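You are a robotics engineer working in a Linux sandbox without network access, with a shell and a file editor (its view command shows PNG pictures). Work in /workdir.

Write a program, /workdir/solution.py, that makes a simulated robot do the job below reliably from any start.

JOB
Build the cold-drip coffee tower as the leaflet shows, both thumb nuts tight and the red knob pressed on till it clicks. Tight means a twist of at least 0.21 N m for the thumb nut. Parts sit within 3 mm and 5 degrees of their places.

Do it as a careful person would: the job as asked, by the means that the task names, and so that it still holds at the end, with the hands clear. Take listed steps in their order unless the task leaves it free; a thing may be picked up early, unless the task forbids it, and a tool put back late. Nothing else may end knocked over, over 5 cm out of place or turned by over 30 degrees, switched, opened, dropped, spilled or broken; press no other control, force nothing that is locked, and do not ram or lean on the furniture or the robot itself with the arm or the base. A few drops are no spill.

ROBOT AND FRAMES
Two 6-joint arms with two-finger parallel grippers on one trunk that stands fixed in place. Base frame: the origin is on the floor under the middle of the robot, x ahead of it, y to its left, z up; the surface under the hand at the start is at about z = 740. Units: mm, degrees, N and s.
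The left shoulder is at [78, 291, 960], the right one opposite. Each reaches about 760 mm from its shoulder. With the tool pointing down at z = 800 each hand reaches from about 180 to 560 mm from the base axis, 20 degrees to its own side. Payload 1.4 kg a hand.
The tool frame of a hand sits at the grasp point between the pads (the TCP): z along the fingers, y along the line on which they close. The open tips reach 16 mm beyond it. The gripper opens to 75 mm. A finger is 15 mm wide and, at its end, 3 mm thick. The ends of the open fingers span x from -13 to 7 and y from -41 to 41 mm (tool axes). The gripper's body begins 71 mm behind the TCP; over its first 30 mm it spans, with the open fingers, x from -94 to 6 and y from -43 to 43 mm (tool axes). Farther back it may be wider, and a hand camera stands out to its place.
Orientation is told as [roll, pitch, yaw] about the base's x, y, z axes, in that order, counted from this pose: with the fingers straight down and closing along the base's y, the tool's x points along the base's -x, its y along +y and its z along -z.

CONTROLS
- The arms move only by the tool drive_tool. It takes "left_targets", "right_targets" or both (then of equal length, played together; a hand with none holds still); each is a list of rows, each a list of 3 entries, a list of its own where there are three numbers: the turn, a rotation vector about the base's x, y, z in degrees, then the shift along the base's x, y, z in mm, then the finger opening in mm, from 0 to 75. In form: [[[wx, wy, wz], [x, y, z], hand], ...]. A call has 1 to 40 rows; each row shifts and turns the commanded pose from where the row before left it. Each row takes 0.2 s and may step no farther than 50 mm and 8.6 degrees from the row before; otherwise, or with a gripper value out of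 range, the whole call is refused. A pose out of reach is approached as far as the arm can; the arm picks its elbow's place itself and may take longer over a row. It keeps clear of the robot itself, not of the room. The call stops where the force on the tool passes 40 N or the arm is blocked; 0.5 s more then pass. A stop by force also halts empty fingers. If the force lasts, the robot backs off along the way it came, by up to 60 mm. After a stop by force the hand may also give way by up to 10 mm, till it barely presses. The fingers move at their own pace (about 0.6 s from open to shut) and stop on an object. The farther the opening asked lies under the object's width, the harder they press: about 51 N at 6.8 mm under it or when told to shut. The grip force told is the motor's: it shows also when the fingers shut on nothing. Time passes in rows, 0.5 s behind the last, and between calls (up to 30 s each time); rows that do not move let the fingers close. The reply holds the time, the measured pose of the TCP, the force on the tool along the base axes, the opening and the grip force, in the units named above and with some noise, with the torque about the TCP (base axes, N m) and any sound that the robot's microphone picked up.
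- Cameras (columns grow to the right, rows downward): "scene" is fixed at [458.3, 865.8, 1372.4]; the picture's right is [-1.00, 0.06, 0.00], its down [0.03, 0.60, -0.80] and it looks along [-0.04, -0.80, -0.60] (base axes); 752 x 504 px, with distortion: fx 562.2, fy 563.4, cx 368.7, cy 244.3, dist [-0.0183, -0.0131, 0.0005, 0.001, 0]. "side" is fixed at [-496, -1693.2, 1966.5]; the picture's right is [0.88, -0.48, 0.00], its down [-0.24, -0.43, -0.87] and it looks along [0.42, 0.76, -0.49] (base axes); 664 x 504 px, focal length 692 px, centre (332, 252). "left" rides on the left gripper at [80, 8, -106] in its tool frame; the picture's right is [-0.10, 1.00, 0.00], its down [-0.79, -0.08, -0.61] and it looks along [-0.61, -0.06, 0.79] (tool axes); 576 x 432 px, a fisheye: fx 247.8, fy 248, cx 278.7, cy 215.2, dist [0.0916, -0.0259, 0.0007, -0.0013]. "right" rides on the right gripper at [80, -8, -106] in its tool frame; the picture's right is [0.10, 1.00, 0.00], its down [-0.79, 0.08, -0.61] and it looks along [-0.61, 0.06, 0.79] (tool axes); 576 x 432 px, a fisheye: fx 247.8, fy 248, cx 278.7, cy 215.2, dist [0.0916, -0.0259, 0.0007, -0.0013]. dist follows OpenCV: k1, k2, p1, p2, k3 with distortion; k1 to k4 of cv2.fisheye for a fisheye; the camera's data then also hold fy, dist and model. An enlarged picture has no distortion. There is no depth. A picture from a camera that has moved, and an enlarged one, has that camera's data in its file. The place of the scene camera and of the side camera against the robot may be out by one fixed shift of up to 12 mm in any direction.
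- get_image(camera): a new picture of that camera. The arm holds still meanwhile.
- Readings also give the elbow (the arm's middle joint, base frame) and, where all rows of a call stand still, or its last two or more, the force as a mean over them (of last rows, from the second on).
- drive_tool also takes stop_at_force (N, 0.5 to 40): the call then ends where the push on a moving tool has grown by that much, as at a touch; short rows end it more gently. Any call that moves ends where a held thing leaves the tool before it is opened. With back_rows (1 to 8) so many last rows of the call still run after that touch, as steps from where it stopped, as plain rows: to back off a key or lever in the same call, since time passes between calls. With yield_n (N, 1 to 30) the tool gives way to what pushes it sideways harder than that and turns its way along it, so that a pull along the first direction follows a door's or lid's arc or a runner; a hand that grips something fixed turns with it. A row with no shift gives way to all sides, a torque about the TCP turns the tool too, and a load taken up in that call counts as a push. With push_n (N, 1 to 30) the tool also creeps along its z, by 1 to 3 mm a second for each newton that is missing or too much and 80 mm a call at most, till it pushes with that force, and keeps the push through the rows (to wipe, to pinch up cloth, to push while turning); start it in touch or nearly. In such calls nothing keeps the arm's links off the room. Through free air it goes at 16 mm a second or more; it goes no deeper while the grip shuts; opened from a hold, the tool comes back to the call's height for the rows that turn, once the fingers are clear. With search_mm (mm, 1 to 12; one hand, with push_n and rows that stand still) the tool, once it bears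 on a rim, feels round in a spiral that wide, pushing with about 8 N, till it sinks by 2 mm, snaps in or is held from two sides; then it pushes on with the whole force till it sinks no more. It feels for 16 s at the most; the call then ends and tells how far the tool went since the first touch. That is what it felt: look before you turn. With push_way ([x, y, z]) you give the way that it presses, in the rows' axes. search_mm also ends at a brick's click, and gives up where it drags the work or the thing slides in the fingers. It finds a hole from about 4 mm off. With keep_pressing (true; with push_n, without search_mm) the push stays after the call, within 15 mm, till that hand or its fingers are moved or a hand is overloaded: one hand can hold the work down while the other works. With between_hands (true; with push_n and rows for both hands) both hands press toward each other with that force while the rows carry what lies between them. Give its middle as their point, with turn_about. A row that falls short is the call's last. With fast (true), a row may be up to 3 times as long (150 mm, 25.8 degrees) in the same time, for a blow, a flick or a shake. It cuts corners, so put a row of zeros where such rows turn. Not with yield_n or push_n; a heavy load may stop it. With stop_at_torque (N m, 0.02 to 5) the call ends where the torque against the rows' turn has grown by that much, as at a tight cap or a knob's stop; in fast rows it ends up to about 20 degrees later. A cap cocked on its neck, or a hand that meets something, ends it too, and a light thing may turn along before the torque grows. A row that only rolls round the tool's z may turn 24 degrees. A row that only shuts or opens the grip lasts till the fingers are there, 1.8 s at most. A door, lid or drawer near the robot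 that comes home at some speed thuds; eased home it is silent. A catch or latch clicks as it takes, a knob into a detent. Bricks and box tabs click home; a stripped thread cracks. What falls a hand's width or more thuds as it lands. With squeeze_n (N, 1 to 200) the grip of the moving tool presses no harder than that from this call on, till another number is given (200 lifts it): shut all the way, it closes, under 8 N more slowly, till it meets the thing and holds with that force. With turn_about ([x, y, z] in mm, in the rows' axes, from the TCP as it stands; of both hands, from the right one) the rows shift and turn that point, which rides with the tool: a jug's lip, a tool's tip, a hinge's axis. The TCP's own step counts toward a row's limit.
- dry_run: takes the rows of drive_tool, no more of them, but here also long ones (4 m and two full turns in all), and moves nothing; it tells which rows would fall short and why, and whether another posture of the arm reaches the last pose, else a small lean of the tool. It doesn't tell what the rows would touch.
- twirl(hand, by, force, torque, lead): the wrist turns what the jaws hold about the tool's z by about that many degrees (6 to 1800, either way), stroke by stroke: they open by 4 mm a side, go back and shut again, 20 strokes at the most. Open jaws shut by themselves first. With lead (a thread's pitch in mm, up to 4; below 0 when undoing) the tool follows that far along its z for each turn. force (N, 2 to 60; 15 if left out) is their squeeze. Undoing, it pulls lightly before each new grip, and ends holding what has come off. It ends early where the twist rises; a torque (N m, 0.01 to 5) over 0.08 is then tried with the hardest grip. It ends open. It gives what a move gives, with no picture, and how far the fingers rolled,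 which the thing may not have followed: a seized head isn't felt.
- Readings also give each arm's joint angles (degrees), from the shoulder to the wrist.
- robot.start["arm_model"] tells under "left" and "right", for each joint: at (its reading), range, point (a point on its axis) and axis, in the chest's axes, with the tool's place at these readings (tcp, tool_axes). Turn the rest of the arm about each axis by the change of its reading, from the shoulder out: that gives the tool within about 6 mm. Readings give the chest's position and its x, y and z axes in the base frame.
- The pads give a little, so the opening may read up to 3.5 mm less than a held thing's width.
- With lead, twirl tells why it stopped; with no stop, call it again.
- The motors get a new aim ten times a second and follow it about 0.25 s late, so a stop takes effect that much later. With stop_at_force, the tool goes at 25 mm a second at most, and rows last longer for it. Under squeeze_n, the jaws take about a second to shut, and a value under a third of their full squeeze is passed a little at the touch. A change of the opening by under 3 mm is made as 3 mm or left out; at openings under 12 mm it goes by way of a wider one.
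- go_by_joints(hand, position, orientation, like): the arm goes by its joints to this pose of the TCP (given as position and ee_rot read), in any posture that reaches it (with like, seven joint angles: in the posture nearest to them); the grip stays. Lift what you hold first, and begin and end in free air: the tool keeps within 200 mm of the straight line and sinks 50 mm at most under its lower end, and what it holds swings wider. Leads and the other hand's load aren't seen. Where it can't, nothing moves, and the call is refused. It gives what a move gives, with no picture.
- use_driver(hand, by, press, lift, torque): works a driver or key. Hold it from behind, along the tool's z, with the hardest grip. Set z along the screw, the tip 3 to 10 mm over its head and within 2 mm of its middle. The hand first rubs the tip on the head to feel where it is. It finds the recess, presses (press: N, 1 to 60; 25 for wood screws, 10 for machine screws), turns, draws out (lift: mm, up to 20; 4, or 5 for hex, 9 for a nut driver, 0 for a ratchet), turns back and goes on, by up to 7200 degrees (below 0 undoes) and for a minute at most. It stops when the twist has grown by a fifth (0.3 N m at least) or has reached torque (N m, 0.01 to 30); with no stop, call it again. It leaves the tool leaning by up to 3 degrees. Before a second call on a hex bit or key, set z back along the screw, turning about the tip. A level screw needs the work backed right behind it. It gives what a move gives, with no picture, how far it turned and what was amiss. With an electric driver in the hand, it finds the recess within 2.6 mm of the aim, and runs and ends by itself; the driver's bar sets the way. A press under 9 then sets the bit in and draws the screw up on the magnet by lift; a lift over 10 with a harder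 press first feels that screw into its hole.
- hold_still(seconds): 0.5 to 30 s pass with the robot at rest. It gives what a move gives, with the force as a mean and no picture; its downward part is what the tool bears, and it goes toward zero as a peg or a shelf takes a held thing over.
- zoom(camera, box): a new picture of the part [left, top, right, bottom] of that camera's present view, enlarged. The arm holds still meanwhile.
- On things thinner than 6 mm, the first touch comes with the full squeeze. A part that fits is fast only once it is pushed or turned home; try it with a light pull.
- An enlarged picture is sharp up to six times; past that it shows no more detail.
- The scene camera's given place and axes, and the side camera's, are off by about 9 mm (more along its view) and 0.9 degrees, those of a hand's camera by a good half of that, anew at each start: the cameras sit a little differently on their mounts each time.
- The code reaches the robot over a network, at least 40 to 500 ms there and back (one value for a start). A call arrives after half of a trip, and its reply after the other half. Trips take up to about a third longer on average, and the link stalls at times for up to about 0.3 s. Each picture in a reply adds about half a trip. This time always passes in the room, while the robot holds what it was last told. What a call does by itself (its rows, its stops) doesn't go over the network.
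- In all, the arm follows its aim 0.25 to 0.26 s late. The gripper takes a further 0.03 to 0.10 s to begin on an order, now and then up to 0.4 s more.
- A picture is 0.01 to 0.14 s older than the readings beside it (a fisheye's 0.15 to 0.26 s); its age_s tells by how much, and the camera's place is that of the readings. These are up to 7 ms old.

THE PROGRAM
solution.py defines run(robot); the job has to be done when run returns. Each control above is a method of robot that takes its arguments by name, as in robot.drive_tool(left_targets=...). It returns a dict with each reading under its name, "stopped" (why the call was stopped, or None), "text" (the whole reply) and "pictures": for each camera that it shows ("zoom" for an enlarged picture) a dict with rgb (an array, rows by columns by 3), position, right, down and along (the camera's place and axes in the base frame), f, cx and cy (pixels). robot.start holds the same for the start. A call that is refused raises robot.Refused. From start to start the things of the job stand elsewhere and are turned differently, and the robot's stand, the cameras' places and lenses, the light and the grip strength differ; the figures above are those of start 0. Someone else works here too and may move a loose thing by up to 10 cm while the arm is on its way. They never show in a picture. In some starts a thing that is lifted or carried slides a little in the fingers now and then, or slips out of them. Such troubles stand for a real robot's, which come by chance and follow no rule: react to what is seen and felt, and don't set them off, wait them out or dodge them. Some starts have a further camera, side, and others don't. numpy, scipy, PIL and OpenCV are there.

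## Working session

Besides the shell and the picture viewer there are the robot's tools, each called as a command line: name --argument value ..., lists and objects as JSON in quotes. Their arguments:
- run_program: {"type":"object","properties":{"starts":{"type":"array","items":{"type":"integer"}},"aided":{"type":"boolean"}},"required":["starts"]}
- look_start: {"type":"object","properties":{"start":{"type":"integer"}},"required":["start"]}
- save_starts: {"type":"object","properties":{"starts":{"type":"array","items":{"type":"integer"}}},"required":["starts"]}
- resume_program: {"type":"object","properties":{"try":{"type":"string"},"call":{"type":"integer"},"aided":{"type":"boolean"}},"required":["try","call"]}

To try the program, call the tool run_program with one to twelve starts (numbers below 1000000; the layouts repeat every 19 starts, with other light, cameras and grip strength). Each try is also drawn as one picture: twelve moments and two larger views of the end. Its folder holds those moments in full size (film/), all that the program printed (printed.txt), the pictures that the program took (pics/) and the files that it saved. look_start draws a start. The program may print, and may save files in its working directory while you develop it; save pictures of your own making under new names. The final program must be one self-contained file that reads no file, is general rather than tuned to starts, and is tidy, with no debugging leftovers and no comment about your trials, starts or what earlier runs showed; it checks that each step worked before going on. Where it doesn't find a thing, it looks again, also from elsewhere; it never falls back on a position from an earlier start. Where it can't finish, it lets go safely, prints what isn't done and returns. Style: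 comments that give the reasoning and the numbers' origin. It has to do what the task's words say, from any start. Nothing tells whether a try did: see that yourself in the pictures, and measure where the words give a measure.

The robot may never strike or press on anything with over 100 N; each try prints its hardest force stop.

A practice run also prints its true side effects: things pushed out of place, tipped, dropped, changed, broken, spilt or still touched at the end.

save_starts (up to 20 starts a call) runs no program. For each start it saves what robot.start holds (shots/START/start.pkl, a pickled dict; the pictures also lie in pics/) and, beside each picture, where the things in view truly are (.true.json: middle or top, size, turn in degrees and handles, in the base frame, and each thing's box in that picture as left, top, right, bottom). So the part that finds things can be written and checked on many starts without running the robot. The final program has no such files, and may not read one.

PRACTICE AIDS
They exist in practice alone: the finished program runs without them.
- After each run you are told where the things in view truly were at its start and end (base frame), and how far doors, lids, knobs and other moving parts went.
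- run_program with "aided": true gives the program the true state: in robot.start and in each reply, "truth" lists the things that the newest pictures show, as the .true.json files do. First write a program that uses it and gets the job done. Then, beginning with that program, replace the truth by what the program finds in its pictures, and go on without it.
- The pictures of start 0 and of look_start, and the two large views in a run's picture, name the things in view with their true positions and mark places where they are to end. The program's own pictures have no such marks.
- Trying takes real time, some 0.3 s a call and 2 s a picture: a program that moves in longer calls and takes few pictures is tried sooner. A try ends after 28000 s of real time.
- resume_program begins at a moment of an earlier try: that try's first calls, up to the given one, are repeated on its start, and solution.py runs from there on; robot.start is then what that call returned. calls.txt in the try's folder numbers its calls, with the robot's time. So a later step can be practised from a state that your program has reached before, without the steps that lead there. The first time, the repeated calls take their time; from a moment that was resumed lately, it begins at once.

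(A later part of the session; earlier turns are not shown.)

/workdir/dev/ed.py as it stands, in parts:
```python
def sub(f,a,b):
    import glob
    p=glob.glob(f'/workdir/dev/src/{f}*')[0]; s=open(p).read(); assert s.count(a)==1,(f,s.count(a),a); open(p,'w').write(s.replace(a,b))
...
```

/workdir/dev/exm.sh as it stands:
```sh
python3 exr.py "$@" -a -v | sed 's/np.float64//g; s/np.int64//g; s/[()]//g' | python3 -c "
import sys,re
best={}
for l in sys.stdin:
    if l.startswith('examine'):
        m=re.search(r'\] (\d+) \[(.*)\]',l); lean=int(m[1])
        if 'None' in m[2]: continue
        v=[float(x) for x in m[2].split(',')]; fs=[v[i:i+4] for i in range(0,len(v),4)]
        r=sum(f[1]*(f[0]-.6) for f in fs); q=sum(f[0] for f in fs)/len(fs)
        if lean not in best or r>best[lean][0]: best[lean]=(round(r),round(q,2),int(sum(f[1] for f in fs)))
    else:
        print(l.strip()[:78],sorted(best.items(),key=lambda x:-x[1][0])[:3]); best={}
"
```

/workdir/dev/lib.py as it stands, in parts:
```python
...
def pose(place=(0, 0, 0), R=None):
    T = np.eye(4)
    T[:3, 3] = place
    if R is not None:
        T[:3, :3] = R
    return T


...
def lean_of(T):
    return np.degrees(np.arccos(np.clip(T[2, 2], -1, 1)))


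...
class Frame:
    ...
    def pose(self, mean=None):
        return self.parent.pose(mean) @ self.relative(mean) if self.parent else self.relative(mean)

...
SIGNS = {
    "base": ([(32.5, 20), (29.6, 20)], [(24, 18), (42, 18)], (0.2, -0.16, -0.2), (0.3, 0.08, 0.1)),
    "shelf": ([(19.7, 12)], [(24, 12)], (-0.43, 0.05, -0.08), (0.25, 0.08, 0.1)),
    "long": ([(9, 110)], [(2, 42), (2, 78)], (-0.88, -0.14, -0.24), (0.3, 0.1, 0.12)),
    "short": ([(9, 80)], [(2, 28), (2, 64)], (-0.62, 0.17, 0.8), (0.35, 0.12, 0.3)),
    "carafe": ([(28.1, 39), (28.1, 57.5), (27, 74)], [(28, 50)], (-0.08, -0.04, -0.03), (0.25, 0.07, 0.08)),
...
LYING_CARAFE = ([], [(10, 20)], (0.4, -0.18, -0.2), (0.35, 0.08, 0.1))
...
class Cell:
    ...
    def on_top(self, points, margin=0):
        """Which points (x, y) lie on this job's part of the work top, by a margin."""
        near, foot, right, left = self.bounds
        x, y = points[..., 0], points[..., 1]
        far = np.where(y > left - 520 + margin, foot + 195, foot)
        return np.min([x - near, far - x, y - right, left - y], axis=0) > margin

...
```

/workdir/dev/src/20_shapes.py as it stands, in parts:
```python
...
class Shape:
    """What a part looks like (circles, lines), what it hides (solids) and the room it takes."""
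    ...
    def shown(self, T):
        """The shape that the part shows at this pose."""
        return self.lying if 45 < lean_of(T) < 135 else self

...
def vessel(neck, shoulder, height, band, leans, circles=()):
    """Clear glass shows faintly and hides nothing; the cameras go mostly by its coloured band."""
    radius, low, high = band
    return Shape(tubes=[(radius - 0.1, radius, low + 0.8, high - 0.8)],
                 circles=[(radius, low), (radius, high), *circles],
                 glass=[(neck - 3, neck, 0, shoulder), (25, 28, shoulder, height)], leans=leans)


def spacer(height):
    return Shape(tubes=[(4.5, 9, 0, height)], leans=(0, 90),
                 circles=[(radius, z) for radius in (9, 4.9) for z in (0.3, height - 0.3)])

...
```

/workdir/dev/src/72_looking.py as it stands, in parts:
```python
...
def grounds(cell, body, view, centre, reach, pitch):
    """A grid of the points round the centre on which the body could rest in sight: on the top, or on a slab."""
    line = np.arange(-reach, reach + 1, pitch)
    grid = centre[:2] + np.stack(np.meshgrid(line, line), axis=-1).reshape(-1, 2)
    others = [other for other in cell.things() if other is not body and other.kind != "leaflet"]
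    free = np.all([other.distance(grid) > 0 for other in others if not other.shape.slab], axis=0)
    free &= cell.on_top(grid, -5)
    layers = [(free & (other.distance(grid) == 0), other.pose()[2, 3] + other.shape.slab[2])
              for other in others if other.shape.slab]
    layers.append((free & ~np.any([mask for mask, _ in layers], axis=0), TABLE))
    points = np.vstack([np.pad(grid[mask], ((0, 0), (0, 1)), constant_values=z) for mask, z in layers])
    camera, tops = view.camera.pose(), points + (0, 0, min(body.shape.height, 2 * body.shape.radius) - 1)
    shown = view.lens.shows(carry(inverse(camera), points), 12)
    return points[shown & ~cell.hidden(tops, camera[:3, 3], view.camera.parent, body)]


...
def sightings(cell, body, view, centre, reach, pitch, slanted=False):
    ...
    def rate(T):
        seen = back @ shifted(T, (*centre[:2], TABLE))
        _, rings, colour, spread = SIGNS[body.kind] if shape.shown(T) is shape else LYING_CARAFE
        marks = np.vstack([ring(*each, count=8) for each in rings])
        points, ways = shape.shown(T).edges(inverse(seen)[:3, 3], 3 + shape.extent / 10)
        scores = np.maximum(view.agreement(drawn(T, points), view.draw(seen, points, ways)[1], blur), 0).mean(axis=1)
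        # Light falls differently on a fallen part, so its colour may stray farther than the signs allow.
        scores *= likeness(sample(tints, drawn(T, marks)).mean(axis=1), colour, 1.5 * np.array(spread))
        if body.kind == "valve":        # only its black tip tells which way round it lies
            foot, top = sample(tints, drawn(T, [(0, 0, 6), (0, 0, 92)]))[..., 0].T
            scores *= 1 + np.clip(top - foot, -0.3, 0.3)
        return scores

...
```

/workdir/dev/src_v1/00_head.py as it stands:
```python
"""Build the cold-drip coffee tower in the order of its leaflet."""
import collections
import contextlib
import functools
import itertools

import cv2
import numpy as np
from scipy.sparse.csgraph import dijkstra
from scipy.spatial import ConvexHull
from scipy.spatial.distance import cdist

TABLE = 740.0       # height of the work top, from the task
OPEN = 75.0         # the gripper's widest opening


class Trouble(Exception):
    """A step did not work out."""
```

View /workdir/pics/m.png

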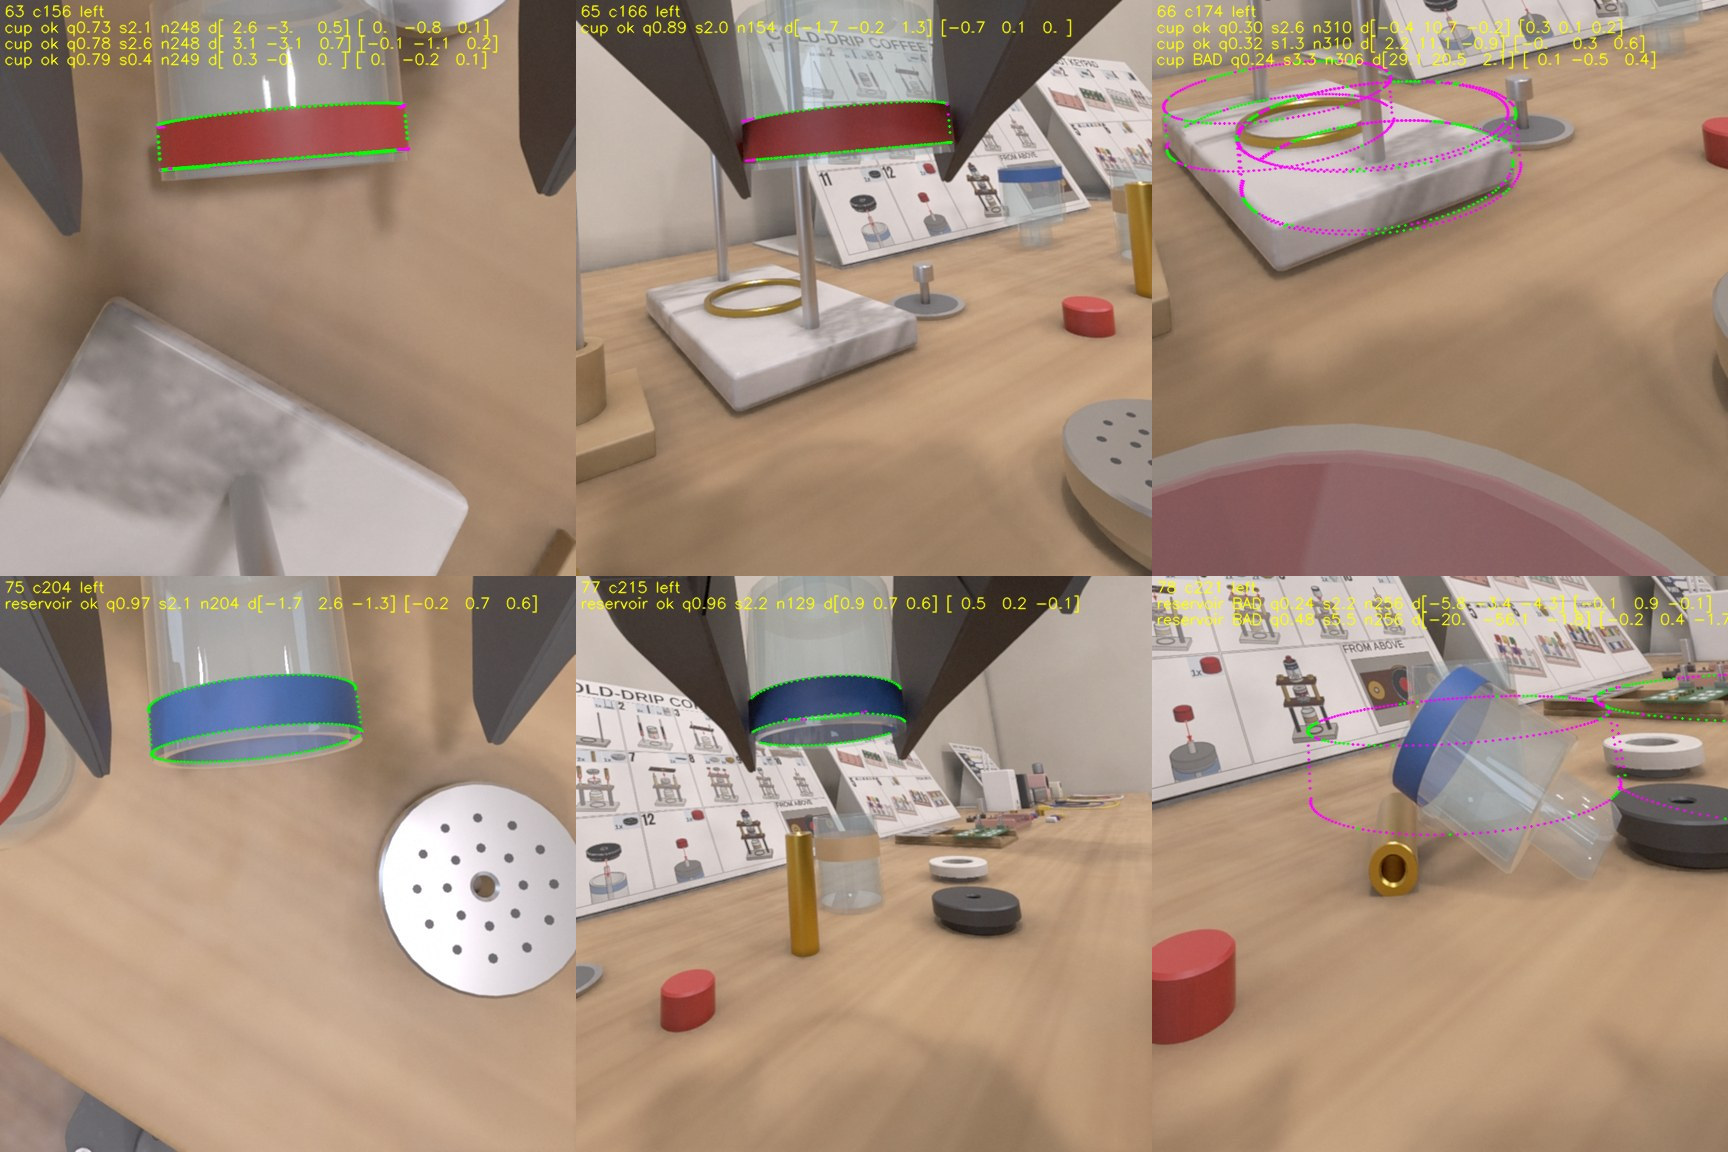

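```bash
cd /workdir/dev; python3 - <<'E'
from ed import *
sub('20_shapes.py','''    """Clear glass shows faintly and hides nothing; the cameras go mostly by its coloured band."""
    radius, low, high = band
    return Shape(tubes=[(radius - 0.1, radius, low + 0.8, high - 0.8)],
                 circles=[(radius, low), (radius, high), *circles],
                 glass=[(neck - 3, neck, 0, shoulder), (25, 28, shoulder, height)], leans=leans)
''','''    """Clear glass shows faintly and hides nothing; the cameras go mostly by its coloured band."""
    radius, low, high = band
    shape = Shape(tubes=[(radius - 0.1, radius, low + 0.8, high - 0.8)],
                  circles=[(radius, low), (radius, high), *circles],
                  glass=[(neck - 3, neck, 0, shoulder), (25, 28, shoulder, height)], leans=leans)
    # The band looks the same either way round, so a lying vessel needs the outline of its glass as well.
    shape.lying = copy.copy(shape)
    shape.lying.tubes = shape.walls
    return shape
''')
sub('00_head.py','import contextlib\n','import contextlib\nimport copy\n')
sub('72_looking.py',"SIGNS[body.kind] if shape.shown(T) is shape else LYING_CARAFE","LYING_CARAFE if body.kind == \"carafe\" and 45 < lean_of(T) < 135 else SIGNS[body.kind]")
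sub('72_looking.py','''    free &= cell.on_top(grid, -5)
''','''    free &= cell.on_top(grid, -5)
    if body.kind != "leaflet":      # nothing gets on or behind the leaflet, whose pictures pass for many things
        ahead, aside = ((grid - cell.bodies["leaflet"].pose()[:2, 3]) @ cell.bodies["leaflet"].pose()[:2, :2]).T
        free &= (ahead < 5) | (np.abs(aside) > 210)
''')
E
python3 build.py; rm exlist.pkl; grep -n "leaflet" src/65_survey.py | head; time sh exm.sh cup reservoir | cut -c1-190
```

```text
82:        if other is not body and other.parent is None and other.kind != "leaflet":
115:    """Place the leaflet by the x of its foot and the y of its left end, and with it the room.
117:    The leaflet stands 400 mm from the top's front edge and 200 mm from the wall. The top ends
118:    520 mm to its left, and another job's kit and leaflet begin 70 mm to its right.
120:    cell.bodies["leaflet"].put(None, upright(foot, left - 210), ON_TABLE * (5, 5, 1, 1, 1, 0.5))
137:    furnish(cell, *search.leaflet())
146:            if body.kind not in ("leaflet", "rack", "valve"):
032_start28:1057 reservoir found True off 10 lean 57 true 57  [448. -46. 772.] [(58, (111, 0.81, 498)), (74, (-73, 0.46, 548)), (0, (-127, 0.27, 371))]
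037_start31:1143 reservoir found True off 6 lean 0 true 0  [ 310. -261.  779.] [(0, (177, 0.97, 478)), (180, (-106, 0.38, 474)), (74, (-115, 0.36, 514))]
045_start61:61 reservoir found True off 2 lean 102 true 101  [330.  78. 777.] [(105, (183, 0.92, 573)), (90, (87, 0.74, 603)), (135, (-86, 0.35, 352))]
045_start62:63 cup found True off 2 lean 180 true 180  [458.  98. 773.] [(180, (169, 0.95, 476)), (52, (-165, 0.29, 552)), (70, (-169, 0.27, 532))]
045_start64:299 cup found True off 1 lean 68 true 68  [509. -31. 769.] [(70, (186, 0.92, 581)), (60, (179, 0.89, 628)), (75, (177, 0.91, 570))]
045_start65:183 reservoir found True off 9 lean 0 true 0  [403.  72. 791.] [(0, (180, 0.98, 475)), (15, (158, 0.95, 453)), (45, (-69, 0.36, 292))]
045_start65:273 cup found True off 10 lean 0 true 0  [378. -20. 773.] [(0, (144, 0.94, 420)), (15, (50, 0.7, 408)), (45, (-110, 0.36, 455))]
046_start60:131 reservoir found True off 8 lean 58 true 58  [591. -19. 772.] [(58, (137, 0.91, 442)), (60, (127, 0.88, 457)), (30, (-61, 0.43, 339))]
046_start60:371 cup found True off 4 lean 70 true 68  [347. -53. 769.] [(70, (126, 0.8, 575)), (60, (123, 0.79, 614)), (75, (114, 0.78, 593))]
046_start61:52 reservoir found True off 2 lean 0 true 0  [ 363. -315.  779.] [(0, (180, 0.98, 473)), (90, (-93, 0.43, 550)), (180, (-108, 0.36, 461))]
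046_start62:73 cup found True off 3 lean 68 true 68  [323. -45. 769.] [(70, (174, 0.91, 562)), (90, (-91, 0.45, 590)), (180, (-142, 0.31, 490))]
046_start64:180 cup found True off 2 lean 0 true 0  [317. 213. 773.] [(0, (177, 0.97, 477)), (90, (-148, 0.31, 508)), (52, (-152, 0.35, 614))]
046_start64:228 reservoir found True off 5 lean 57 true 57  [ 401. -159.  773. [(58, (131, 0.9, 438)), (45, (-12, 0.55, 278)), (75, (-67, 0.43, 402))]
13 of 13 []
real	1m35.309s
user	1m55.722s
sys	0m3.213s
```

```bash
cd /workdir; ls; ls dev dev/src; cmp solution.py dev/sol_v1.py && echo same; wc -l solution.py dev/src/*.py
```

```text
__pycache__
dev
pics
runs
shots
solution.py
start0
dev:
__pycache__
build.py
c0.py
cal0.pkl
d1.py
d2.py
dim8.py
dims.py
dims2.py
dims3.py
dims4.py
dims5.py
dims6.py
dims7.py
ed.py
endpics.py
ex.py
exl.py
exlist.pkl
exm.sh
exr.py
f1.py
ft.py
g1.py
hooks.py
k0.py
lay0.pkl
lay1.pkl
lay10.pkl
lay11.pkl
lay12.pkl
lay13.pkl
lay14.pkl
lay15.pkl
lay16.pkl
lay17.pkl
lay18.pkl
lay2.pkl
lay3.pkl
lay4.pkl
lay5.pkl
lay6.pkl
lay7.pkl
lay8.pkl
lay9.pkl
lg.sh
lib.py
log.txt
m1.py
m2.py
m3.py
m4.py
mock.py
mon.sh
mont.py
mt.py
mv.py
nu.py
o1.py
o2.py
o3.py
p1.py
p2.py
p3.py
p4.py
p5.py
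pf.py
pk.py
pk2.py
pk3.py
pv.py
q1.py
q10.py
q11.py
q12.py
q13.py
q14.py
q15.py
q16.py
q17.py
q18.py
q19.py
q2.py
q3.py
q4.py
q5.py
q6.py
q7.py
q8.py
q9.py
rp.py
rs.py
sk.py
sol_drop.py
sol_drop2.py
sol_run.py
sol_steps.py
sol_v1.py
src
src_ctx10
src_ctx11
src_ctx6
src_ctx8
src_ctx9
src_v1
sv.py
t1.py
tr.py
v0.py
vc.py

dev/src:
00_head.py
10_geometry.py
20_shapes.py
30_chain.py
40_vision.py
45_search.py
50_arm.py
60_room.py
65_survey.py
70_plan.py
72_looking.py
75_hands.py
80_tower.py
same
  2753 solution.py
    20 dev/src/00_head.py
   186 dev/src/10_geometry.py
   204 dev/src/20_shapes.py
   199 dev/src/30_chain.py
   180 dev/src/40_vision.py
   165 dev/src/45_search.py
   163 dev/src/50_arm.py
   284 dev/src/60_room.py
   165 dev/src/65_survey.py
   294 dev/src/70_plan.py
   222 dev/src/72_looking.py
   259 dev/src/75_hands.py
   503 dev/src/80_tower.py
  5597 total
```

```bash
cd /workdir; cat dev/src/00_head.py dev/src/10_geometry.py dev/src/20_shapes.py dev/src/30_chain.py
```

```text
"""Build the cold-drip coffee tower in the order of its leaflet."""
import collections
import contextlib
import copy
import functools
import itertools

import cv2
import numpy as np
from scipy.sparse.csgraph import dijkstra
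from scipy.spatial import ConvexHull
from scipy.spatial.distance import cdist

TABLE = 740.0       # height of the work top, from the task
OPEN = 75.0         # the gripper's widest opening


class Trouble(Exception):
    """A step did not work out."""


# ---------------------------------------------------------------------------
# Geometry. Poses are 4 x 4 matrices; lengths are in mm and angles in degrees.
# ---------------------------------------------------------------------------

def rot(vector):
    return cv2.Rodrigues(np.radians(np.asarray(vector, float)))[0]


def rotvec(R):
    sine = np.array([R[2, 1] - R[1, 2], R[0, 2] - R[2, 0], R[1, 0] - R[0, 1]]) / 2
    size, cosine = np.linalg.norm(sine), (np.trace(R) - 1) / 2
    if size < 1e-4 and cosine < 0:
        return np.degrees(cv2.Rodrigues(np.ascontiguousarray(R))[0].ravel())
    return np.degrees(sine * (np.arctan2(size, cosine) / size if size > 1e-12 else 1))


def frame(*axes):
    """The rotation nearest to three rounded axes."""
    left, _, right = np.linalg.svd(np.array(axes, float).T)
    return left @ right


def pose(place=(0, 0, 0), R=None):
    T = np.eye(4)
    T[:3, 3] = place
    if R is not None:
        T[:3, :3] = R
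    return T


def upright(x, y, yaw=0, z=TABLE):
    return pose((x, y, z), rot((0, 0, yaw)))


def inverse(T):
    return pose(-T[:3, :3].T @ T[:3, 3], T[:3, :3].T)


def carry(T, points):
    return np.asarray(points, float) @ T[:3, :3].T + T[:3, 3]


def carry_balls(T, balls):
    """Balls are rows of x, y, z and radius."""
    return np.c_[carry(T, balls[:, :3]), balls[:, 3]]


def nudged(T, twist):
    """T shifted and turned by six numbers given in its own axes."""
    return T @ pose(twist[:3], rot(twist[3:]))


def twist_between(A, B):
    D = inverse(A) @ B
    return np.r_[D[:3, 3], rotvec(D[:3, :3])]


def shifted(T, shift):
    return pose(T[:3, 3] + shift, T[:3, :3])


def raised(T, height):
    return shifted(T, (0, 0, height))


def gap(A, B):
    """Distance and angle between two poses."""
    twist = twist_between(A, B)
    return np.linalg.norm(twist[:3]), np.linalg.norm(twist[3:])


def between(A, B, step, turn):
    """Evenly spaced poses after A up to B, at most step mm and turn degrees apart."""
    count = int(max(1, *np.ceil(np.divide(gap(A, B), (step, turn)))))
    return [nudged(A, twist_between(A, B) * (i + 1) / count) for i in range(count)]


def unit(vector):
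    return np.asarray(vector, float) / np.linalg.norm(vector)


def yaw_of(T):
    return np.degrees(np.arctan2(T[1, 0], T[0, 0]))


def lean_of(T):
    return np.degrees(np.arccos(np.clip(T[2, 2], -1, 1)))


def wrapped(angle, period=360):
    return (angle + period / 2) % period - period / 2


DOWN = np.diag([-1.0, 1.0, -1.0])       # the tool's axes at roll = pitch = yaw = 0


def attitude(heading, tilt):
    """Tool axes with level jaws, the fingers tilted from straight down toward the heading."""
    return rot((0, 0, heading)) @ rot((0, -tilt, 0)) @ DOWN


def rectangle(x0, x1, y0, y1, *heights):
    return [(x, y, z) for z in heights for x, y in ((x0, y0), (x1, y0), (x1, y1), (x0, y1))]


def ring(radius, z, x=0.0, count=12):
    angle = np.arange(count) * 2 * np.pi / count
    return np.c_[x + radius * np.cos(angle), radius * np.sin(angle), np.full(count, float(z))]


def slab_distance(size, T, points):
    """How far points (x, y) lie outside a level rectangle at the pose T."""
    local = np.abs((points - T[:2, 3]) @ T[:2, :2])
    return np.linalg.norm(np.maximum(local - np.divide(size[:2], 2), 0), axis=-1)


class Hull:
    """A convex solid, kept as its bounding planes."""

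    def __init__(self, corners):
        self.hull = ConvexHull(corners)
        self.planes = np.unique(self.hull.equations.round(5), axis=0)

    def skin(self, step):
        """Its corners, and points about step mm apart on the edges of its triangles."""
        corners = self.hull.points
        points = list(corners[self.hull.vertices])
        for i, j in {tuple(sorted(pair)) for face in self.hull.simplices for pair in itertools.combinations(face, 2)}:
            for point in np.linspace(corners[i], corners[j], int(np.linalg.norm(corners[i] - corners[j]) / step) + 2):
                if cdist([point], points).min() > 0.7 * step:
                    points.append(point)
        return np.array(points)

    def distance(self, points):
        """Negative inside; never more than the true distance outside."""
        return (points @ self.planes[:, :3].T + self.planes[:, 3]).max(axis=-1)

    def hides(self, points, eye, swell):
        """Which sight lines from the points to the eye pass through the swollen solid."""
        start = points @ self.planes[:, :3].T + self.planes[:, 3] - swell
        slope = (eye - points) @ self.planes[:, :3].T
        slope[np.abs(slope) < 1e-9] = 1e-9
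        enter = np.where(slope < 0, -start / slope, 0).max(axis=1)
        leave = np.where(slope > 0, -start / slope, 1).min(axis=1)
        return np.maximum(enter, 0) < np.minimum(leave, 1)


class Tube:
    """An upright hollow cylinder on the x axis of its part."""

    def __init__(self, bore, radius, z0, z1, x=0.0):
        self.bore, self.radius, self.z0, self.z1, self.x = bore, radius, z0, z1, x
        self.middle = (z0 + z1) / 2

    def hides(self, points, eye, swell):
        way = eye - points
        way[np.abs(way) < 1e-9] = 1e-9
        ends = (np.array([[self.z0 - swell], [self.z1 + swell]]) - points[:, 2]) / way[:, 2]
        first, last = np.maximum(ends.min(axis=0), 0), np.minimum(ends.max(axis=0), 1)
        start, way = points[:, :2] - (self.x, 0), way[:, :2]
        nearest = np.clip(-(start * way).sum(axis=1) / (way * way).sum(axis=1), first, last)
        reach = [np.linalg.norm(start + t[:, None] * way, axis=1) for t in (nearest, first, last)]
        return ((first < last) & (reach[0] < self.radius + swell)
                & (np.maximum(reach[1], reach[2]) > self.bore - swell))

    def outline(self, eye):
        """The two lines along which the wall turns away from the eye."""
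        across = eye[:2] - (self.x, 0)
        distance = np.linalg.norm(across)
        if self.z1 - self.z0 < 5 or distance < self.radius + 1:
            return []
        angles = np.arctan2(across[1], across[0]) + np.arccos(self.radius / distance) * np.array([1, -1])
        feet = np.c_[self.x + self.radius * np.cos(angles), self.radius * np.sin(angles)]
        return [((*foot, self.z0 + 1), (*foot, self.z1 - 1)) for foot in feet]

    def balls(self):
        """Balls that stand for the solid in clearance checks."""
        if self.radius < 10:
            heights = np.linspace(self.z0 + 2, self.z1 - 2, int((self.z1 - self.z0) / 6) + 2)
            return np.array([(self.x, 0, z, self.radius) for z in heights])
        heights = np.linspace(self.z0, self.z1, int((self.z1 - self.z0) / 10) + 2)
        points = [ring(self.radius, z, self.x, int(self.radius * 0.8)) for z in heights]
        points += [ring(r, self.z1, self.x, int(r * 0.7) + 1) for r in np.arange(self.radius - 9, self.bore, -9)]
        return np.pad(np.vstack(points), ((0, 0), (0, 1)))


# ---------------------------------------------------------------------------
# The things of the job. Sizes were measured in close-up pictures; each part's
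# origin is the middle of its foot.
# ---------------------------------------------------------------------------

class Shape:
    """What a part looks like (circles, lines), what it hides (solids) and the room it takes."""

    def __init__(self, tubes=(), circles=(), underside=(), lines=(), slab=None, rounding=0, feet=0, glass=(),
                 leans=(0, 90, 180)):
        self.tubes = [Tube(*tube) for tube in tubes]
        self.circles, self.lines, self.solids = list(circles), list(lines), list(self.tubes)
        self.underside = list(underside)            # circles that show only from below, and so tell up from down
        self.slab, self.rounding, self.lying = slab, rounding, self
        self.walls = self.tubes + [Tube(*tube) for tube in glass]
        self.leans = (0,) if slab else leans        # the angles at which it can come to rest on level ground
        # With one side on another thing it rests at a slant: these leans and spins sample all such ways.
        self.slants = ([(8, 0), (18, 0), (12, 90), (25, 90)] if slab else
                       [(lean, 0) for lean in range(15, min(max(leans) + 30, 180), 15) if lean not in leans])
        self.waist = max(self.walls, key=lambda wall: wall.radius * (wall.z1 - wall.z0), default=None)
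        balls = [wall.balls() for wall in self.walls]
        if slab:
            x, y, z = np.divide(slab, (2, 2, 1)) - rounding
            self.corners = np.array(rectangle(-x, x, -y, y, feet + rounding, z))
            self.solids.append(Hull(self.corners))
            balls.append([(u, v, slab[2] - 2, 2) for u in np.linspace(2 - slab[0] / 2, slab[0] / 2 - 2, slab[0] // 10)
                          for v in np.linspace(2 - slab[1] / 2, slab[1] / 2 - 2, slab[1] // 10 + 1)])
        self.balls = np.vstack(balls) if balls else np.zeros((0, 4))
        self.height = max([wall.z1 for wall in self.walls] + [slab[2] if slab else 0])
        self.radius = max(np.hypot(self.balls[:, 0], self.balls[:, 1]) + self.balls[:, 3], default=0)
        self.extent = np.hypot(self.radius, self.height / 2) + 2

    def resting(self, lean, spin=0):
        """The pose in which the part rests with its waist over the origin and its axis leaning toward x."""
        if lean == 0:
            return np.eye(4)
        R = rot((0, lean, 0)) @ rot((0, 0, spin))
        if self.slab:
            return pose((0, 0, -min(self.corners @ R[2])), R)
        lowest = min(R[2] @ (wall.radius, 0, z) for wall in self.walls for z in (wall.z0, wall.z1))
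        return pose((-R[0, 2] * self.waist.middle, 0, -lowest), R)

    def shown(self, T):
        """The shape that the part shows at this pose."""
        return self.lying if 45 < lean_of(T) < 135 else self

    def slab_lines(self, eye):
        """A sharp slab shows all its level edges; a rounded one only its outline."""
        for i in range(8 if self.slab else 0):
            a, b = self.corners[i], self.corners[i // 4 * 4 + (i + 1) % 4]
            outward = unit(np.cross(b - a, eye - a))
            sides = (self.corners - a) @ outward
            if not self.rounding or min(sides.max(), -sides.min()) < 1e-6:
                yield np.array([a, b]) - np.sign(sides.sum()) * self.rounding * outward

    def edges(self, eye, step):
        """Points about step mm apart on the edges that the eye sees, and their directions."""
        points, ways = [], []
        for radius, z, *x in self.circles + self.underside * bool(eye[2] < 0):
            count = int(max(10, 2 * np.pi * radius / step))
            points.append(ring(radius, z, *x, count=count))
            ways.append(np.cross((0, 0, 1), ring(1, 0, count=count)))
        for a, b in [*self.lines, *self.slab_lines(eye), *(line for tube in self.tubes for line in tube.outline(eye))]:
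            way = np.subtract(b, a)
            count = int(max(2, np.linalg.norm(way) / step))
            points.append(a + np.outer((np.arange(count) + 0.5) / count, way))
            ways.append(np.tile(unit(way), (count, 1)))
        points, ways = np.vstack(points), np.vstack(ways)
        seen = ~self.hides(points, eye, -0.15)
        return points[seen], ways[seen]

    def hides(self, points, eye, swell):
        hidden = np.zeros(len(points), bool)
        for solid in self.solids:
            hidden |= solid.hides(points, eye, swell)
        return hidden


def cap(spigot, bore):
    """A 56 mm flange on a 7 mm spigot, with 1 mm chamfers: shower disc, collar and lid."""
    return Shape(tubes=[(bore, 28, 7, 16), (bore + 1, 27, 16, 17), (bore, spigot, 0, 7)],
                 circles=[(28, 7), (28, 16), (27, 17), (bore + 1, 17), (bore, 16), (spigot, 0.7)],
                 underside=[(bore, 0), (spigot, 7)])


def vessel(neck, shoulder, height, band, leans, circles=()):
    """Clear glass shows faintly and hides nothing; the cameras go mostly by its coloured band."""
    radius, low, high = band
    shape = Shape(tubes=[(radius - 0.1, radius, low + 0.8, high - 0.8)],
                  circles=[(radius, low), (radius, high), *circles],
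                  glass=[(neck - 3, neck, 0, shoulder), (25, 28, shoulder, height)], leans=leans)
    # The band looks the same either way round, so a lying vessel needs the outline of its glass as well.
    shape.lying = copy.copy(shape)
    shape.lying.tubes = shape.walls
    return shape


def spacer(height):
    return Shape(tubes=[(4.5, 9, 0, height)], leans=(0, 90),
                 circles=[(radius, z) for radius in (9, 4.9) for z in (0.3, height - 0.3)])


SLAB, ROD, ROD_TOP = 18, 62, 224        # the base: its slab's top, rods from the middle, their top
LEAFLET_TOP = (170, 243)            # an A3 sheet leans back this far and stands this high
RACK_SLOTS = {"valve": 100, "short 1": 50, "short 2": 0, "long 1": -50, "long 2": -100}

# Polished rods mirror their surroundings at the very edge, so 8 mm ones look 7.6 mm thick.
SHAPES = {
    "base": Shape(slab=(170, 100, SLAB), rounding=2.5, feet=2,
                  tubes=[(29.6, 32.5, SLAB - 1, SLAB + 3.5)] + [(0, 3.8, SLAB, ROD_TOP - 1, x) for x in (-ROD, ROD)],
                  circles=[(radius, SLAB + z) for radius in (29.6, 32.5) for z in (0, 3.8)]
                  + [(2.8, ROD_TOP, x) for x in (-ROD, ROD)]),
    "shelf": Shape(slab=(160, 56, 12), circles=[(19.7, 12), (4.4, 12, -ROD), (4.4, 12, ROD)]),
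    "long": spacer(100),
    "short": spacer(70),
    "carafe": vessel(28, 5, 74, (28.1, 39, 57.5), (0, 55, 72, 90, 180), [(28, 74), (25.5, 74), (25.5, 3.5)]),
    "cup": vessel(19.2, 26, 66, (28.4, 54, 64), (0, 52, 70, 90, 180)),
    "reservoir": vessel(14.4, 24, 78, (28.4, 64, 76), (0, 58, 74, 90, 180)),
    "mesh": Shape(tubes=[(0, 24, 0, 3), (0, 3, 3, 18), (0, 6.5, 18, 27.5)],
                  circles=[(24, 0.2), (24, 3), (20, 3), (6.5, 18), (6, 28)], leans=(0, 125.5, 180)),
    "disc": cap(24.4, 3),
    "collar": cap(19.2, 15),
    "lid": cap(24.4, 4.6),
    "nut": Shape(tubes=[(4.5, 14, 4, 14), (4.5, 8.6, 0, 4)], circles=[(14, 14), (14, 4), (4.5, 14), (8.6, 0)],
                 underside=[(4.2, 1), (5.2, 0)]),
    "valve": Shape(tubes=[(0, 3.8, 0, 97)], circles=[(2.8, 98)], leans=(0, 90)),
    "knob": Shape(tubes=[(0, 12, 0, 13), (0, 11, 13, 14)], circles=[(12, 0), (12, 13), (11, 14)],
                  underside=[(4.5, 0)]),
    "rack": Shape(slab=(250, 64, 10), circles=[(11, 35, RACK_SLOTS["valve"])],      # a socket and four pegs
                  tubes=[(5, 11, 10, 35, x) if name == "valve" else (0, 3.5, 10, 30, x)
                         for name, x in RACK_SLOTS.items()]),
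    "leaflet": Shape(lines=[((0, y, 2), (LEAFLET_TOP[0], y, LEAFLET_TOP[1])) for y in (-210, 210)]),
}
# Lit from above, the glass of a lying carafe shows as a grey body that hides its far side.
SHAPES["carafe"].lying = Shape(tubes=[(25, 28, 1, 74)], circles=[(28, 1), (28, 39), (28, 57.5), (28, 74), (25.5, 74)])

# The leaflet's order, with each part's place on the base: x along the rods' line and the height of its
# foot. Its gates are the things that it has to pass, with the height at which the foot meets each.
Step = collections.namedtuple("Step", "x foot gates")
RODS = [("base", ROD_TOP)]
SHOULDERS = [("base", 212.5)]       # under their threads the rods get thicker, and a shelf's sharp holes catch there
STEPS = {
    "long 2": Step(ROD, SLAB, RODS),
    "long 1": Step(-ROD, SLAB, RODS),
    "carafe": Step(0, SLAB, [("base", 125), ("base", 22)]),       # at 125 the hand comes between the rods
    "shelf 1": Step(0, 118, RODS + SHOULDERS),
    "cup": Step(0, 104, [("shelf 1", 130)]),
    "mesh": Step(0, 133, [("cup", 170)]),
    "short 2": Step(ROD, 130, RODS),
    "short 1": Step(-ROD, 130, RODS),
    "disc": Step(0, 163, [("cup", 170)]),
    "shelf 2": Step(0, 200, RODS + SHOULDERS),
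    "collar": Step(0, 205, [("shelf 2", 212)]),
    "nut 1": Step(ROD, 212, RODS),
    "nut 2": Step(-ROD, 212, RODS),
    "reservoir": Step(0, 198, [("collar", 222)]),
    "valve": Step(0, 202, [("reservoir", 276), ("reservoir", 225)]),
    "lid": Step(0, 269, [("valve", 300), ("reservoir", 276)]),
    "knob": Step(0, 290.2, [("valve", 300)]),
}

# A finger's outline as its own camera sees it, in tool axes with y counted outward from the pad.
FINGER_OUTLINE = [(-48.5, 2.2, -32), (-36.9, 1.3, -20), (-17.5, 0, 1.4), (-4.8, 0, 15.4),
                  (5.5, 0, 15.4), (5.9, 2.7, 16), (6, 7.6, -11.6), (6.1, 12.6, -24)]


def fingers_shape(opening):
    outlines = [(np.array(FINGER_OUTLINE) + (0, opening / 2, 0)) * (1, side, 1) for side in (1, -1)]
    return Shape(lines=[line for outline in outlines for line in itertools.pairwise(outline)])


# The hand in tool axes, from the task's figures and from pictures by the other hand.
# A finger's rows give z, its back edge's x and its thickness; its front edge is at x = 6.
FINGER = [(16, -5, 3), (0, -19, 6), (-12, -31, 8), (-24, -43, 13), (-35, -57, 19), (-47, -92, 25), (-62, -95, 26)]
HOUSING = [Hull(rectangle(-95, 7, -46, 46, -57, -82)),
           Hull(np.vstack([ring(31, z, -44, 8) for z in (-80, -195)])),     # motors
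           Hull(rectangle(-95, -70, -17, 17, -80, -107))]
CAMERA_MOUNT = [Hull(rectangle(-15, 75, -14, 14, -110, -124)), Hull(rectangle(70, 104, -24, 24, -98, -132))]
FINGER_HULLS = {side: [Hull([corner for z, back, thick in rows
                             for corner in rectangle(back, 6, 0, side * thick, z)])
                       for rows in (FINGER[:3], FINGER[2:5], FINGER[4:])] for side in (1, -1)}


def hand_solids(opening, camera=True):
    """The hand's convex pieces, each with its shift along the tool's y."""
    return ([(hull, side * opening / 2) for side, hulls in FINGER_HULLS.items() for hull in hulls]
            + [(hull, 0) for hull in HOUSING + CAMERA_MOUNT * camera])


@functools.cache
def skin_of(hull, step):
    return np.pad(hull.skin(step), ((0, 0), (0, 1)))


def hand_balls(opening, step=14):
    """Points all over the hand, as balls without size."""
    return np.vstack([skin_of(hull, step) + (0, y, 0, 0) for hull, y in hand_solids(opening)])


def hand_gap(opening, balls):
    """The least gap between the hand and balls that are given in its tool axes."""
    return min((hull.distance(balls[:, :3] - (0, y, 0)) - balls[:, 3]).min(initial=60)
               for hull, y in hand_solids(opening))

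# ---------------------------------------------------------------------------
# Kinematics and the running estimate
# ---------------------------------------------------------------------------

class Chain:
    """Closed-form kinematics of one arm, set up from robot.start["arm_model"].

    Its six angles are: swivel about the vertical, three pitches (shoulder, elbow, wrist)
    and the wrist's sideways bend and roll. Each differs from a joint reading only by a
    sign and a constant.
    """

    def __init__(self, model, chest):
        joints = [0, 1, 3, 4, 5, 6]     # the third of the seven readings is a dummy
        points, axes = np.array(model["point"])[joints] + chest, np.array(model["axis"])[joints]
        tool = pose(np.add(model["tcp"], chest), frame(*model["tool_axes"]))
        wrist = points[5] + axes[5] * ((points[4] - points[5]) @ axes[5])   # the last two axes meet here
        self.foot = np.r_[points[0, :2], points[1, 2]]
        self.shoulder = np.linalg.norm(points[1] - self.foot)
        self.links = np.linalg.norm(np.diff([*points[1:4], wrist], axis=0), axis=1)
        self.wrist = carry(inverse(tool), wrist)
        self.start = tool
        sense = np.sign([axes[0, 2], 1, 1, 1, axes[4] @ np.cross(axes[3], tool[:3, 2]), axes[5] @ tool[:3, 2]])
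        ranges = np.array(model["range"])[joints] - np.array(model["at"])[joints, None]
        self.low, self.high = np.sort(self.angles(tool)[0][:, None] + sense[:, None] * ranges, axis=1).T

    def angles(self, T):
        """The angles for a tool pose, and by how many mm the arm could stretch farther."""
        wrist = carry(T, self.wrist) - self.foot
        swivel = np.degrees(np.arctan2(wrist[1], wrist[0]))
        R = rot((0, 0, -swivel)) @ T[:3, :3]
        pitch = np.arctan2(R[0, 2], R[2, 2]) % (2 * np.pi)
        upper, fore, last = self.links
        out = np.hypot(wrist[0], wrist[1]) - self.shoulder - last * np.sin(pitch)
        up = wrist[2] - last * np.cos(pitch)
        elbow = np.arccos(np.clip((out ** 2 + up ** 2 - upper ** 2 - fore ** 2) / (2 * upper * fore), -1, 1))
        shoulder = np.arctan2(out, up) - np.arctan2(fore * np.sin(elbow), upper + fore * np.cos(elbow))
        rest = [shoulder, elbow, pitch - shoulder - elbow, -np.arcsin(R[1, 2]), np.arctan2(R[1, 0], R[1, 1])]
        return np.r_[swivel, np.degrees(rest)], upper + fore - np.hypot(out, up)

    def joints(self, angles):
        """The places of shoulder, elbow, wrist pitch joint and wrist centre."""
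        swivel, pitches = np.radians(angles[0]), np.radians(np.cumsum(angles[1:4]))
        out = self.shoulder + np.cumsum(np.r_[0, self.links * np.sin(pitches)])
        up = np.cumsum(np.r_[0, self.links * np.cos(pitches)])
        return self.foot + np.c_[out * np.cos(swivel), out * np.sin(swivel), up]

    def tool(self, angles):
        R = (rot((0, 0, angles[0])) @ rot((0, angles[1:4].sum(), 0))
             @ rot((angles[4], 0, 0)) @ rot((0, 0, angles[5])))
        return pose(self.joints(angles)[3] - R @ self.wrist, R)

    def balls(self, angles):
        """Balls that cover the links and the wrist's side motor."""
        shoulder, elbow, pitch, wrist = self.joints(angles)
        side = rot((0, 0, angles[0])) @ rot((0, angles[1:4].sum(), 0)) @ (-1, 0, 0)
        centres = [*np.linspace(shoulder, elbow, 5), *np.linspace(elbow, pitch, 6)[1:],
                   wrist + 55 * side, pitch + 40 * side, wrist]
        return np.c_[centres, [50, 40, 40, 40, 55, 45, 40, 40, 40, 45, 42, 35, 36]]


class Belief:
    """One Gaussian over every unknown: the errors of arms and cameras, and the parts' places."""

    def __init__(self):
        self.mean, self.cov = np.zeros(0), np.zeros((0, 0))

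    def add(self, sigma):
        slot = len(self.mean) + np.arange(len(sigma))
        self.mean, self.cov = np.pad(self.mean, (0, len(slot))), np.pad(self.cov, (0, len(slot)))
        self.loosen(slot, sigma)
        return slot

    def loosen(self, slot, sigma):
        self.cov[slot, slot] += np.square(sigma)

    def fade(self, slot, keep, sigma):
        """Keep only a share of what is known about these unknowns; sigma is their natural spread."""
        keep = np.broadcast_to(keep, len(slot))
        self.mean[slot] *= keep
        self.cov[slot] *= keep[:, None]
        self.cov[:, slot] *= keep
        self.loosen(slot, np.sqrt(1 - keep ** 2) * sigma)

    def slopes(self, function, slots):
        """How the pose function(mean) moves, in its own axes, with each unknown."""
        centre, slopes = function(self.mean), np.zeros((6, len(self.mean)))
        for i in slots:
            mean = self.mean.copy()
            mean[i] += 0.01
            slopes[:, i] = twist_between(centre, function(mean)) / 0.01
        return slopes

    def update(self, slopes, information, pull):
        """Kalman update with a measurement of a pose, in information form."""
        cross = self.cov @ slopes.T
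        gain = cross @ np.linalg.inv(np.eye(6) + information @ slopes @ cross)
        self.mean += gain @ pull
        self.cov -= gain @ information @ cross.T
        self.cov = (self.cov + self.cov.T) / 2


class Frame:
    """A pose under estimation: a nominal pose on a parent, corrected by six unknowns."""

    def __init__(self, belief):
        self.belief, self.slot = belief, belief.add(np.ones(6))
        self.parent = self.rest = None

    def put(self, parent, rest, sigma):
        self.parent, self.rest = parent, rest
        self.belief.fade(self.slot, 0.0, np.array(sigma))

    def relative(self, mean=None):
        return nudged(self.rest, (self.belief.mean if mean is None else mean)[self.slot])

    def pose(self, mean=None):
        return self.parent.pose(mean) @ self.relative(mean) if self.parent else self.relative(mean)

    def slots(self):
        return np.r_[self.slot, self.parent.slots()] if self.parent else self.slot


class Body(Frame):
    """A thing that rests on the table (no parent), in a hand or on the tower."""

    def __init__(self, belief, name):
        super().__init__(belief)
        self.name, self.kind = name, name.split()[0]
        self.shape, self.rest, self.lost = SHAPES[self.kind], upright(450, 0), True

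    def put(self, parent, rest, sigma):
        super().put(parent, rest, sigma)
        self.lost = False

    def lose(self):
        """The thing is no longer where it was; that place is kept only as the first one to look at."""
        self.put(None, self.pose(), np.zeros(6))
        self.lost = True

    def root(self):
        """What the thing ultimately rides on: a thing that rests on the table (itself, maybe), or an arm."""
        return self.parent.root() if isinstance(self.parent, Body) else self.parent or self

    def fallen(self):
        return self.parent is None and not self.shape.slab and lean_of(self.pose()) > 45

    def posture(self):
        """Of the leans at which the thing can rest on level ground, the one nearest to its own."""
        lean = lean_of(self.pose())
        return min(self.shape.leans[1:], key=lambda each: abs(each - lean)) if self.fallen() else 0

    def footing(self):
        """The ground on which the thing would have this posture; it slopes if the thing leans on another.

        Its x runs along a lying thing.
        """
        T = self.pose()
        if not self.fallen():
            return T
        R = rot((0, 0, np.degrees(np.arctan2(T[1, 2], T[0, 2])))) @ rot((0, lean_of(T) - self.posture(), 0))
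        return pose(T[:3, 3] - R @ self.shape.resting(self.posture())[:3, 3], R)

    def balls(self, T=None):
        return carry_balls(self.pose() if T is None else T, self.shape.balls)

    def middle(self):
        return carry(self.pose(), (0, 0, self.shape.height / 2))

    def distance(self, points):
        """How far points of the table (x, y) lie outside its footprint."""
        if self.shape.slab:
            return slab_distance(self.shape.slab, self.pose(), points)
        length = self.shape.height * np.sin(np.radians(lean_of(self.pose())))
        return slab_distance((length, 0), self.footing(), points) - self.shape.radius

    def doubt(self, shift, turn, rise=0.0, tip=0.0):
        """The thing may have slid or turned on what it rests on; or it may rest higher, or tipped."""
        spread = np.kron(np.eye(2), self.pose()[:3, :3].T) * (shift, shift, rise, tip, tip, turn)
        self.belief.cov[np.ix_(self.slot, self.slot)] += spread @ spread.T

    def doubt_grip(self, shift, turn):
        """The thing may have slid in the plane of the pads that hold it, or swung between them."""
        hand = inverse(self.relative())
        along, across, deep = hand[:3, :3].T
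        swing = np.r_[np.cross(carry(hand, self.parent.grip.pad), np.radians(across)), across]
        for twist in (np.r_[shift * along, 0, 0, 0], np.r_[shift * deep, 0, 0, 0], turn * swing):
            self.belief.cov[np.ix_(self.slot, self.slot)] += np.outer(twist, twist)

    def bounds(self, margin):
        """Points round the thing, for a camera to frame."""
        heights = (-margin, self.shape.height + margin)
        if self.shape.slab:
            x, y = np.divide(self.shape.slab[:2], 2) + margin
            return carry(self.pose(), rectangle(-x, x, -y, y, *heights))
        return carry(self.pose(), np.vstack([ring(self.shape.radius + margin, z) for z in heights]))
```

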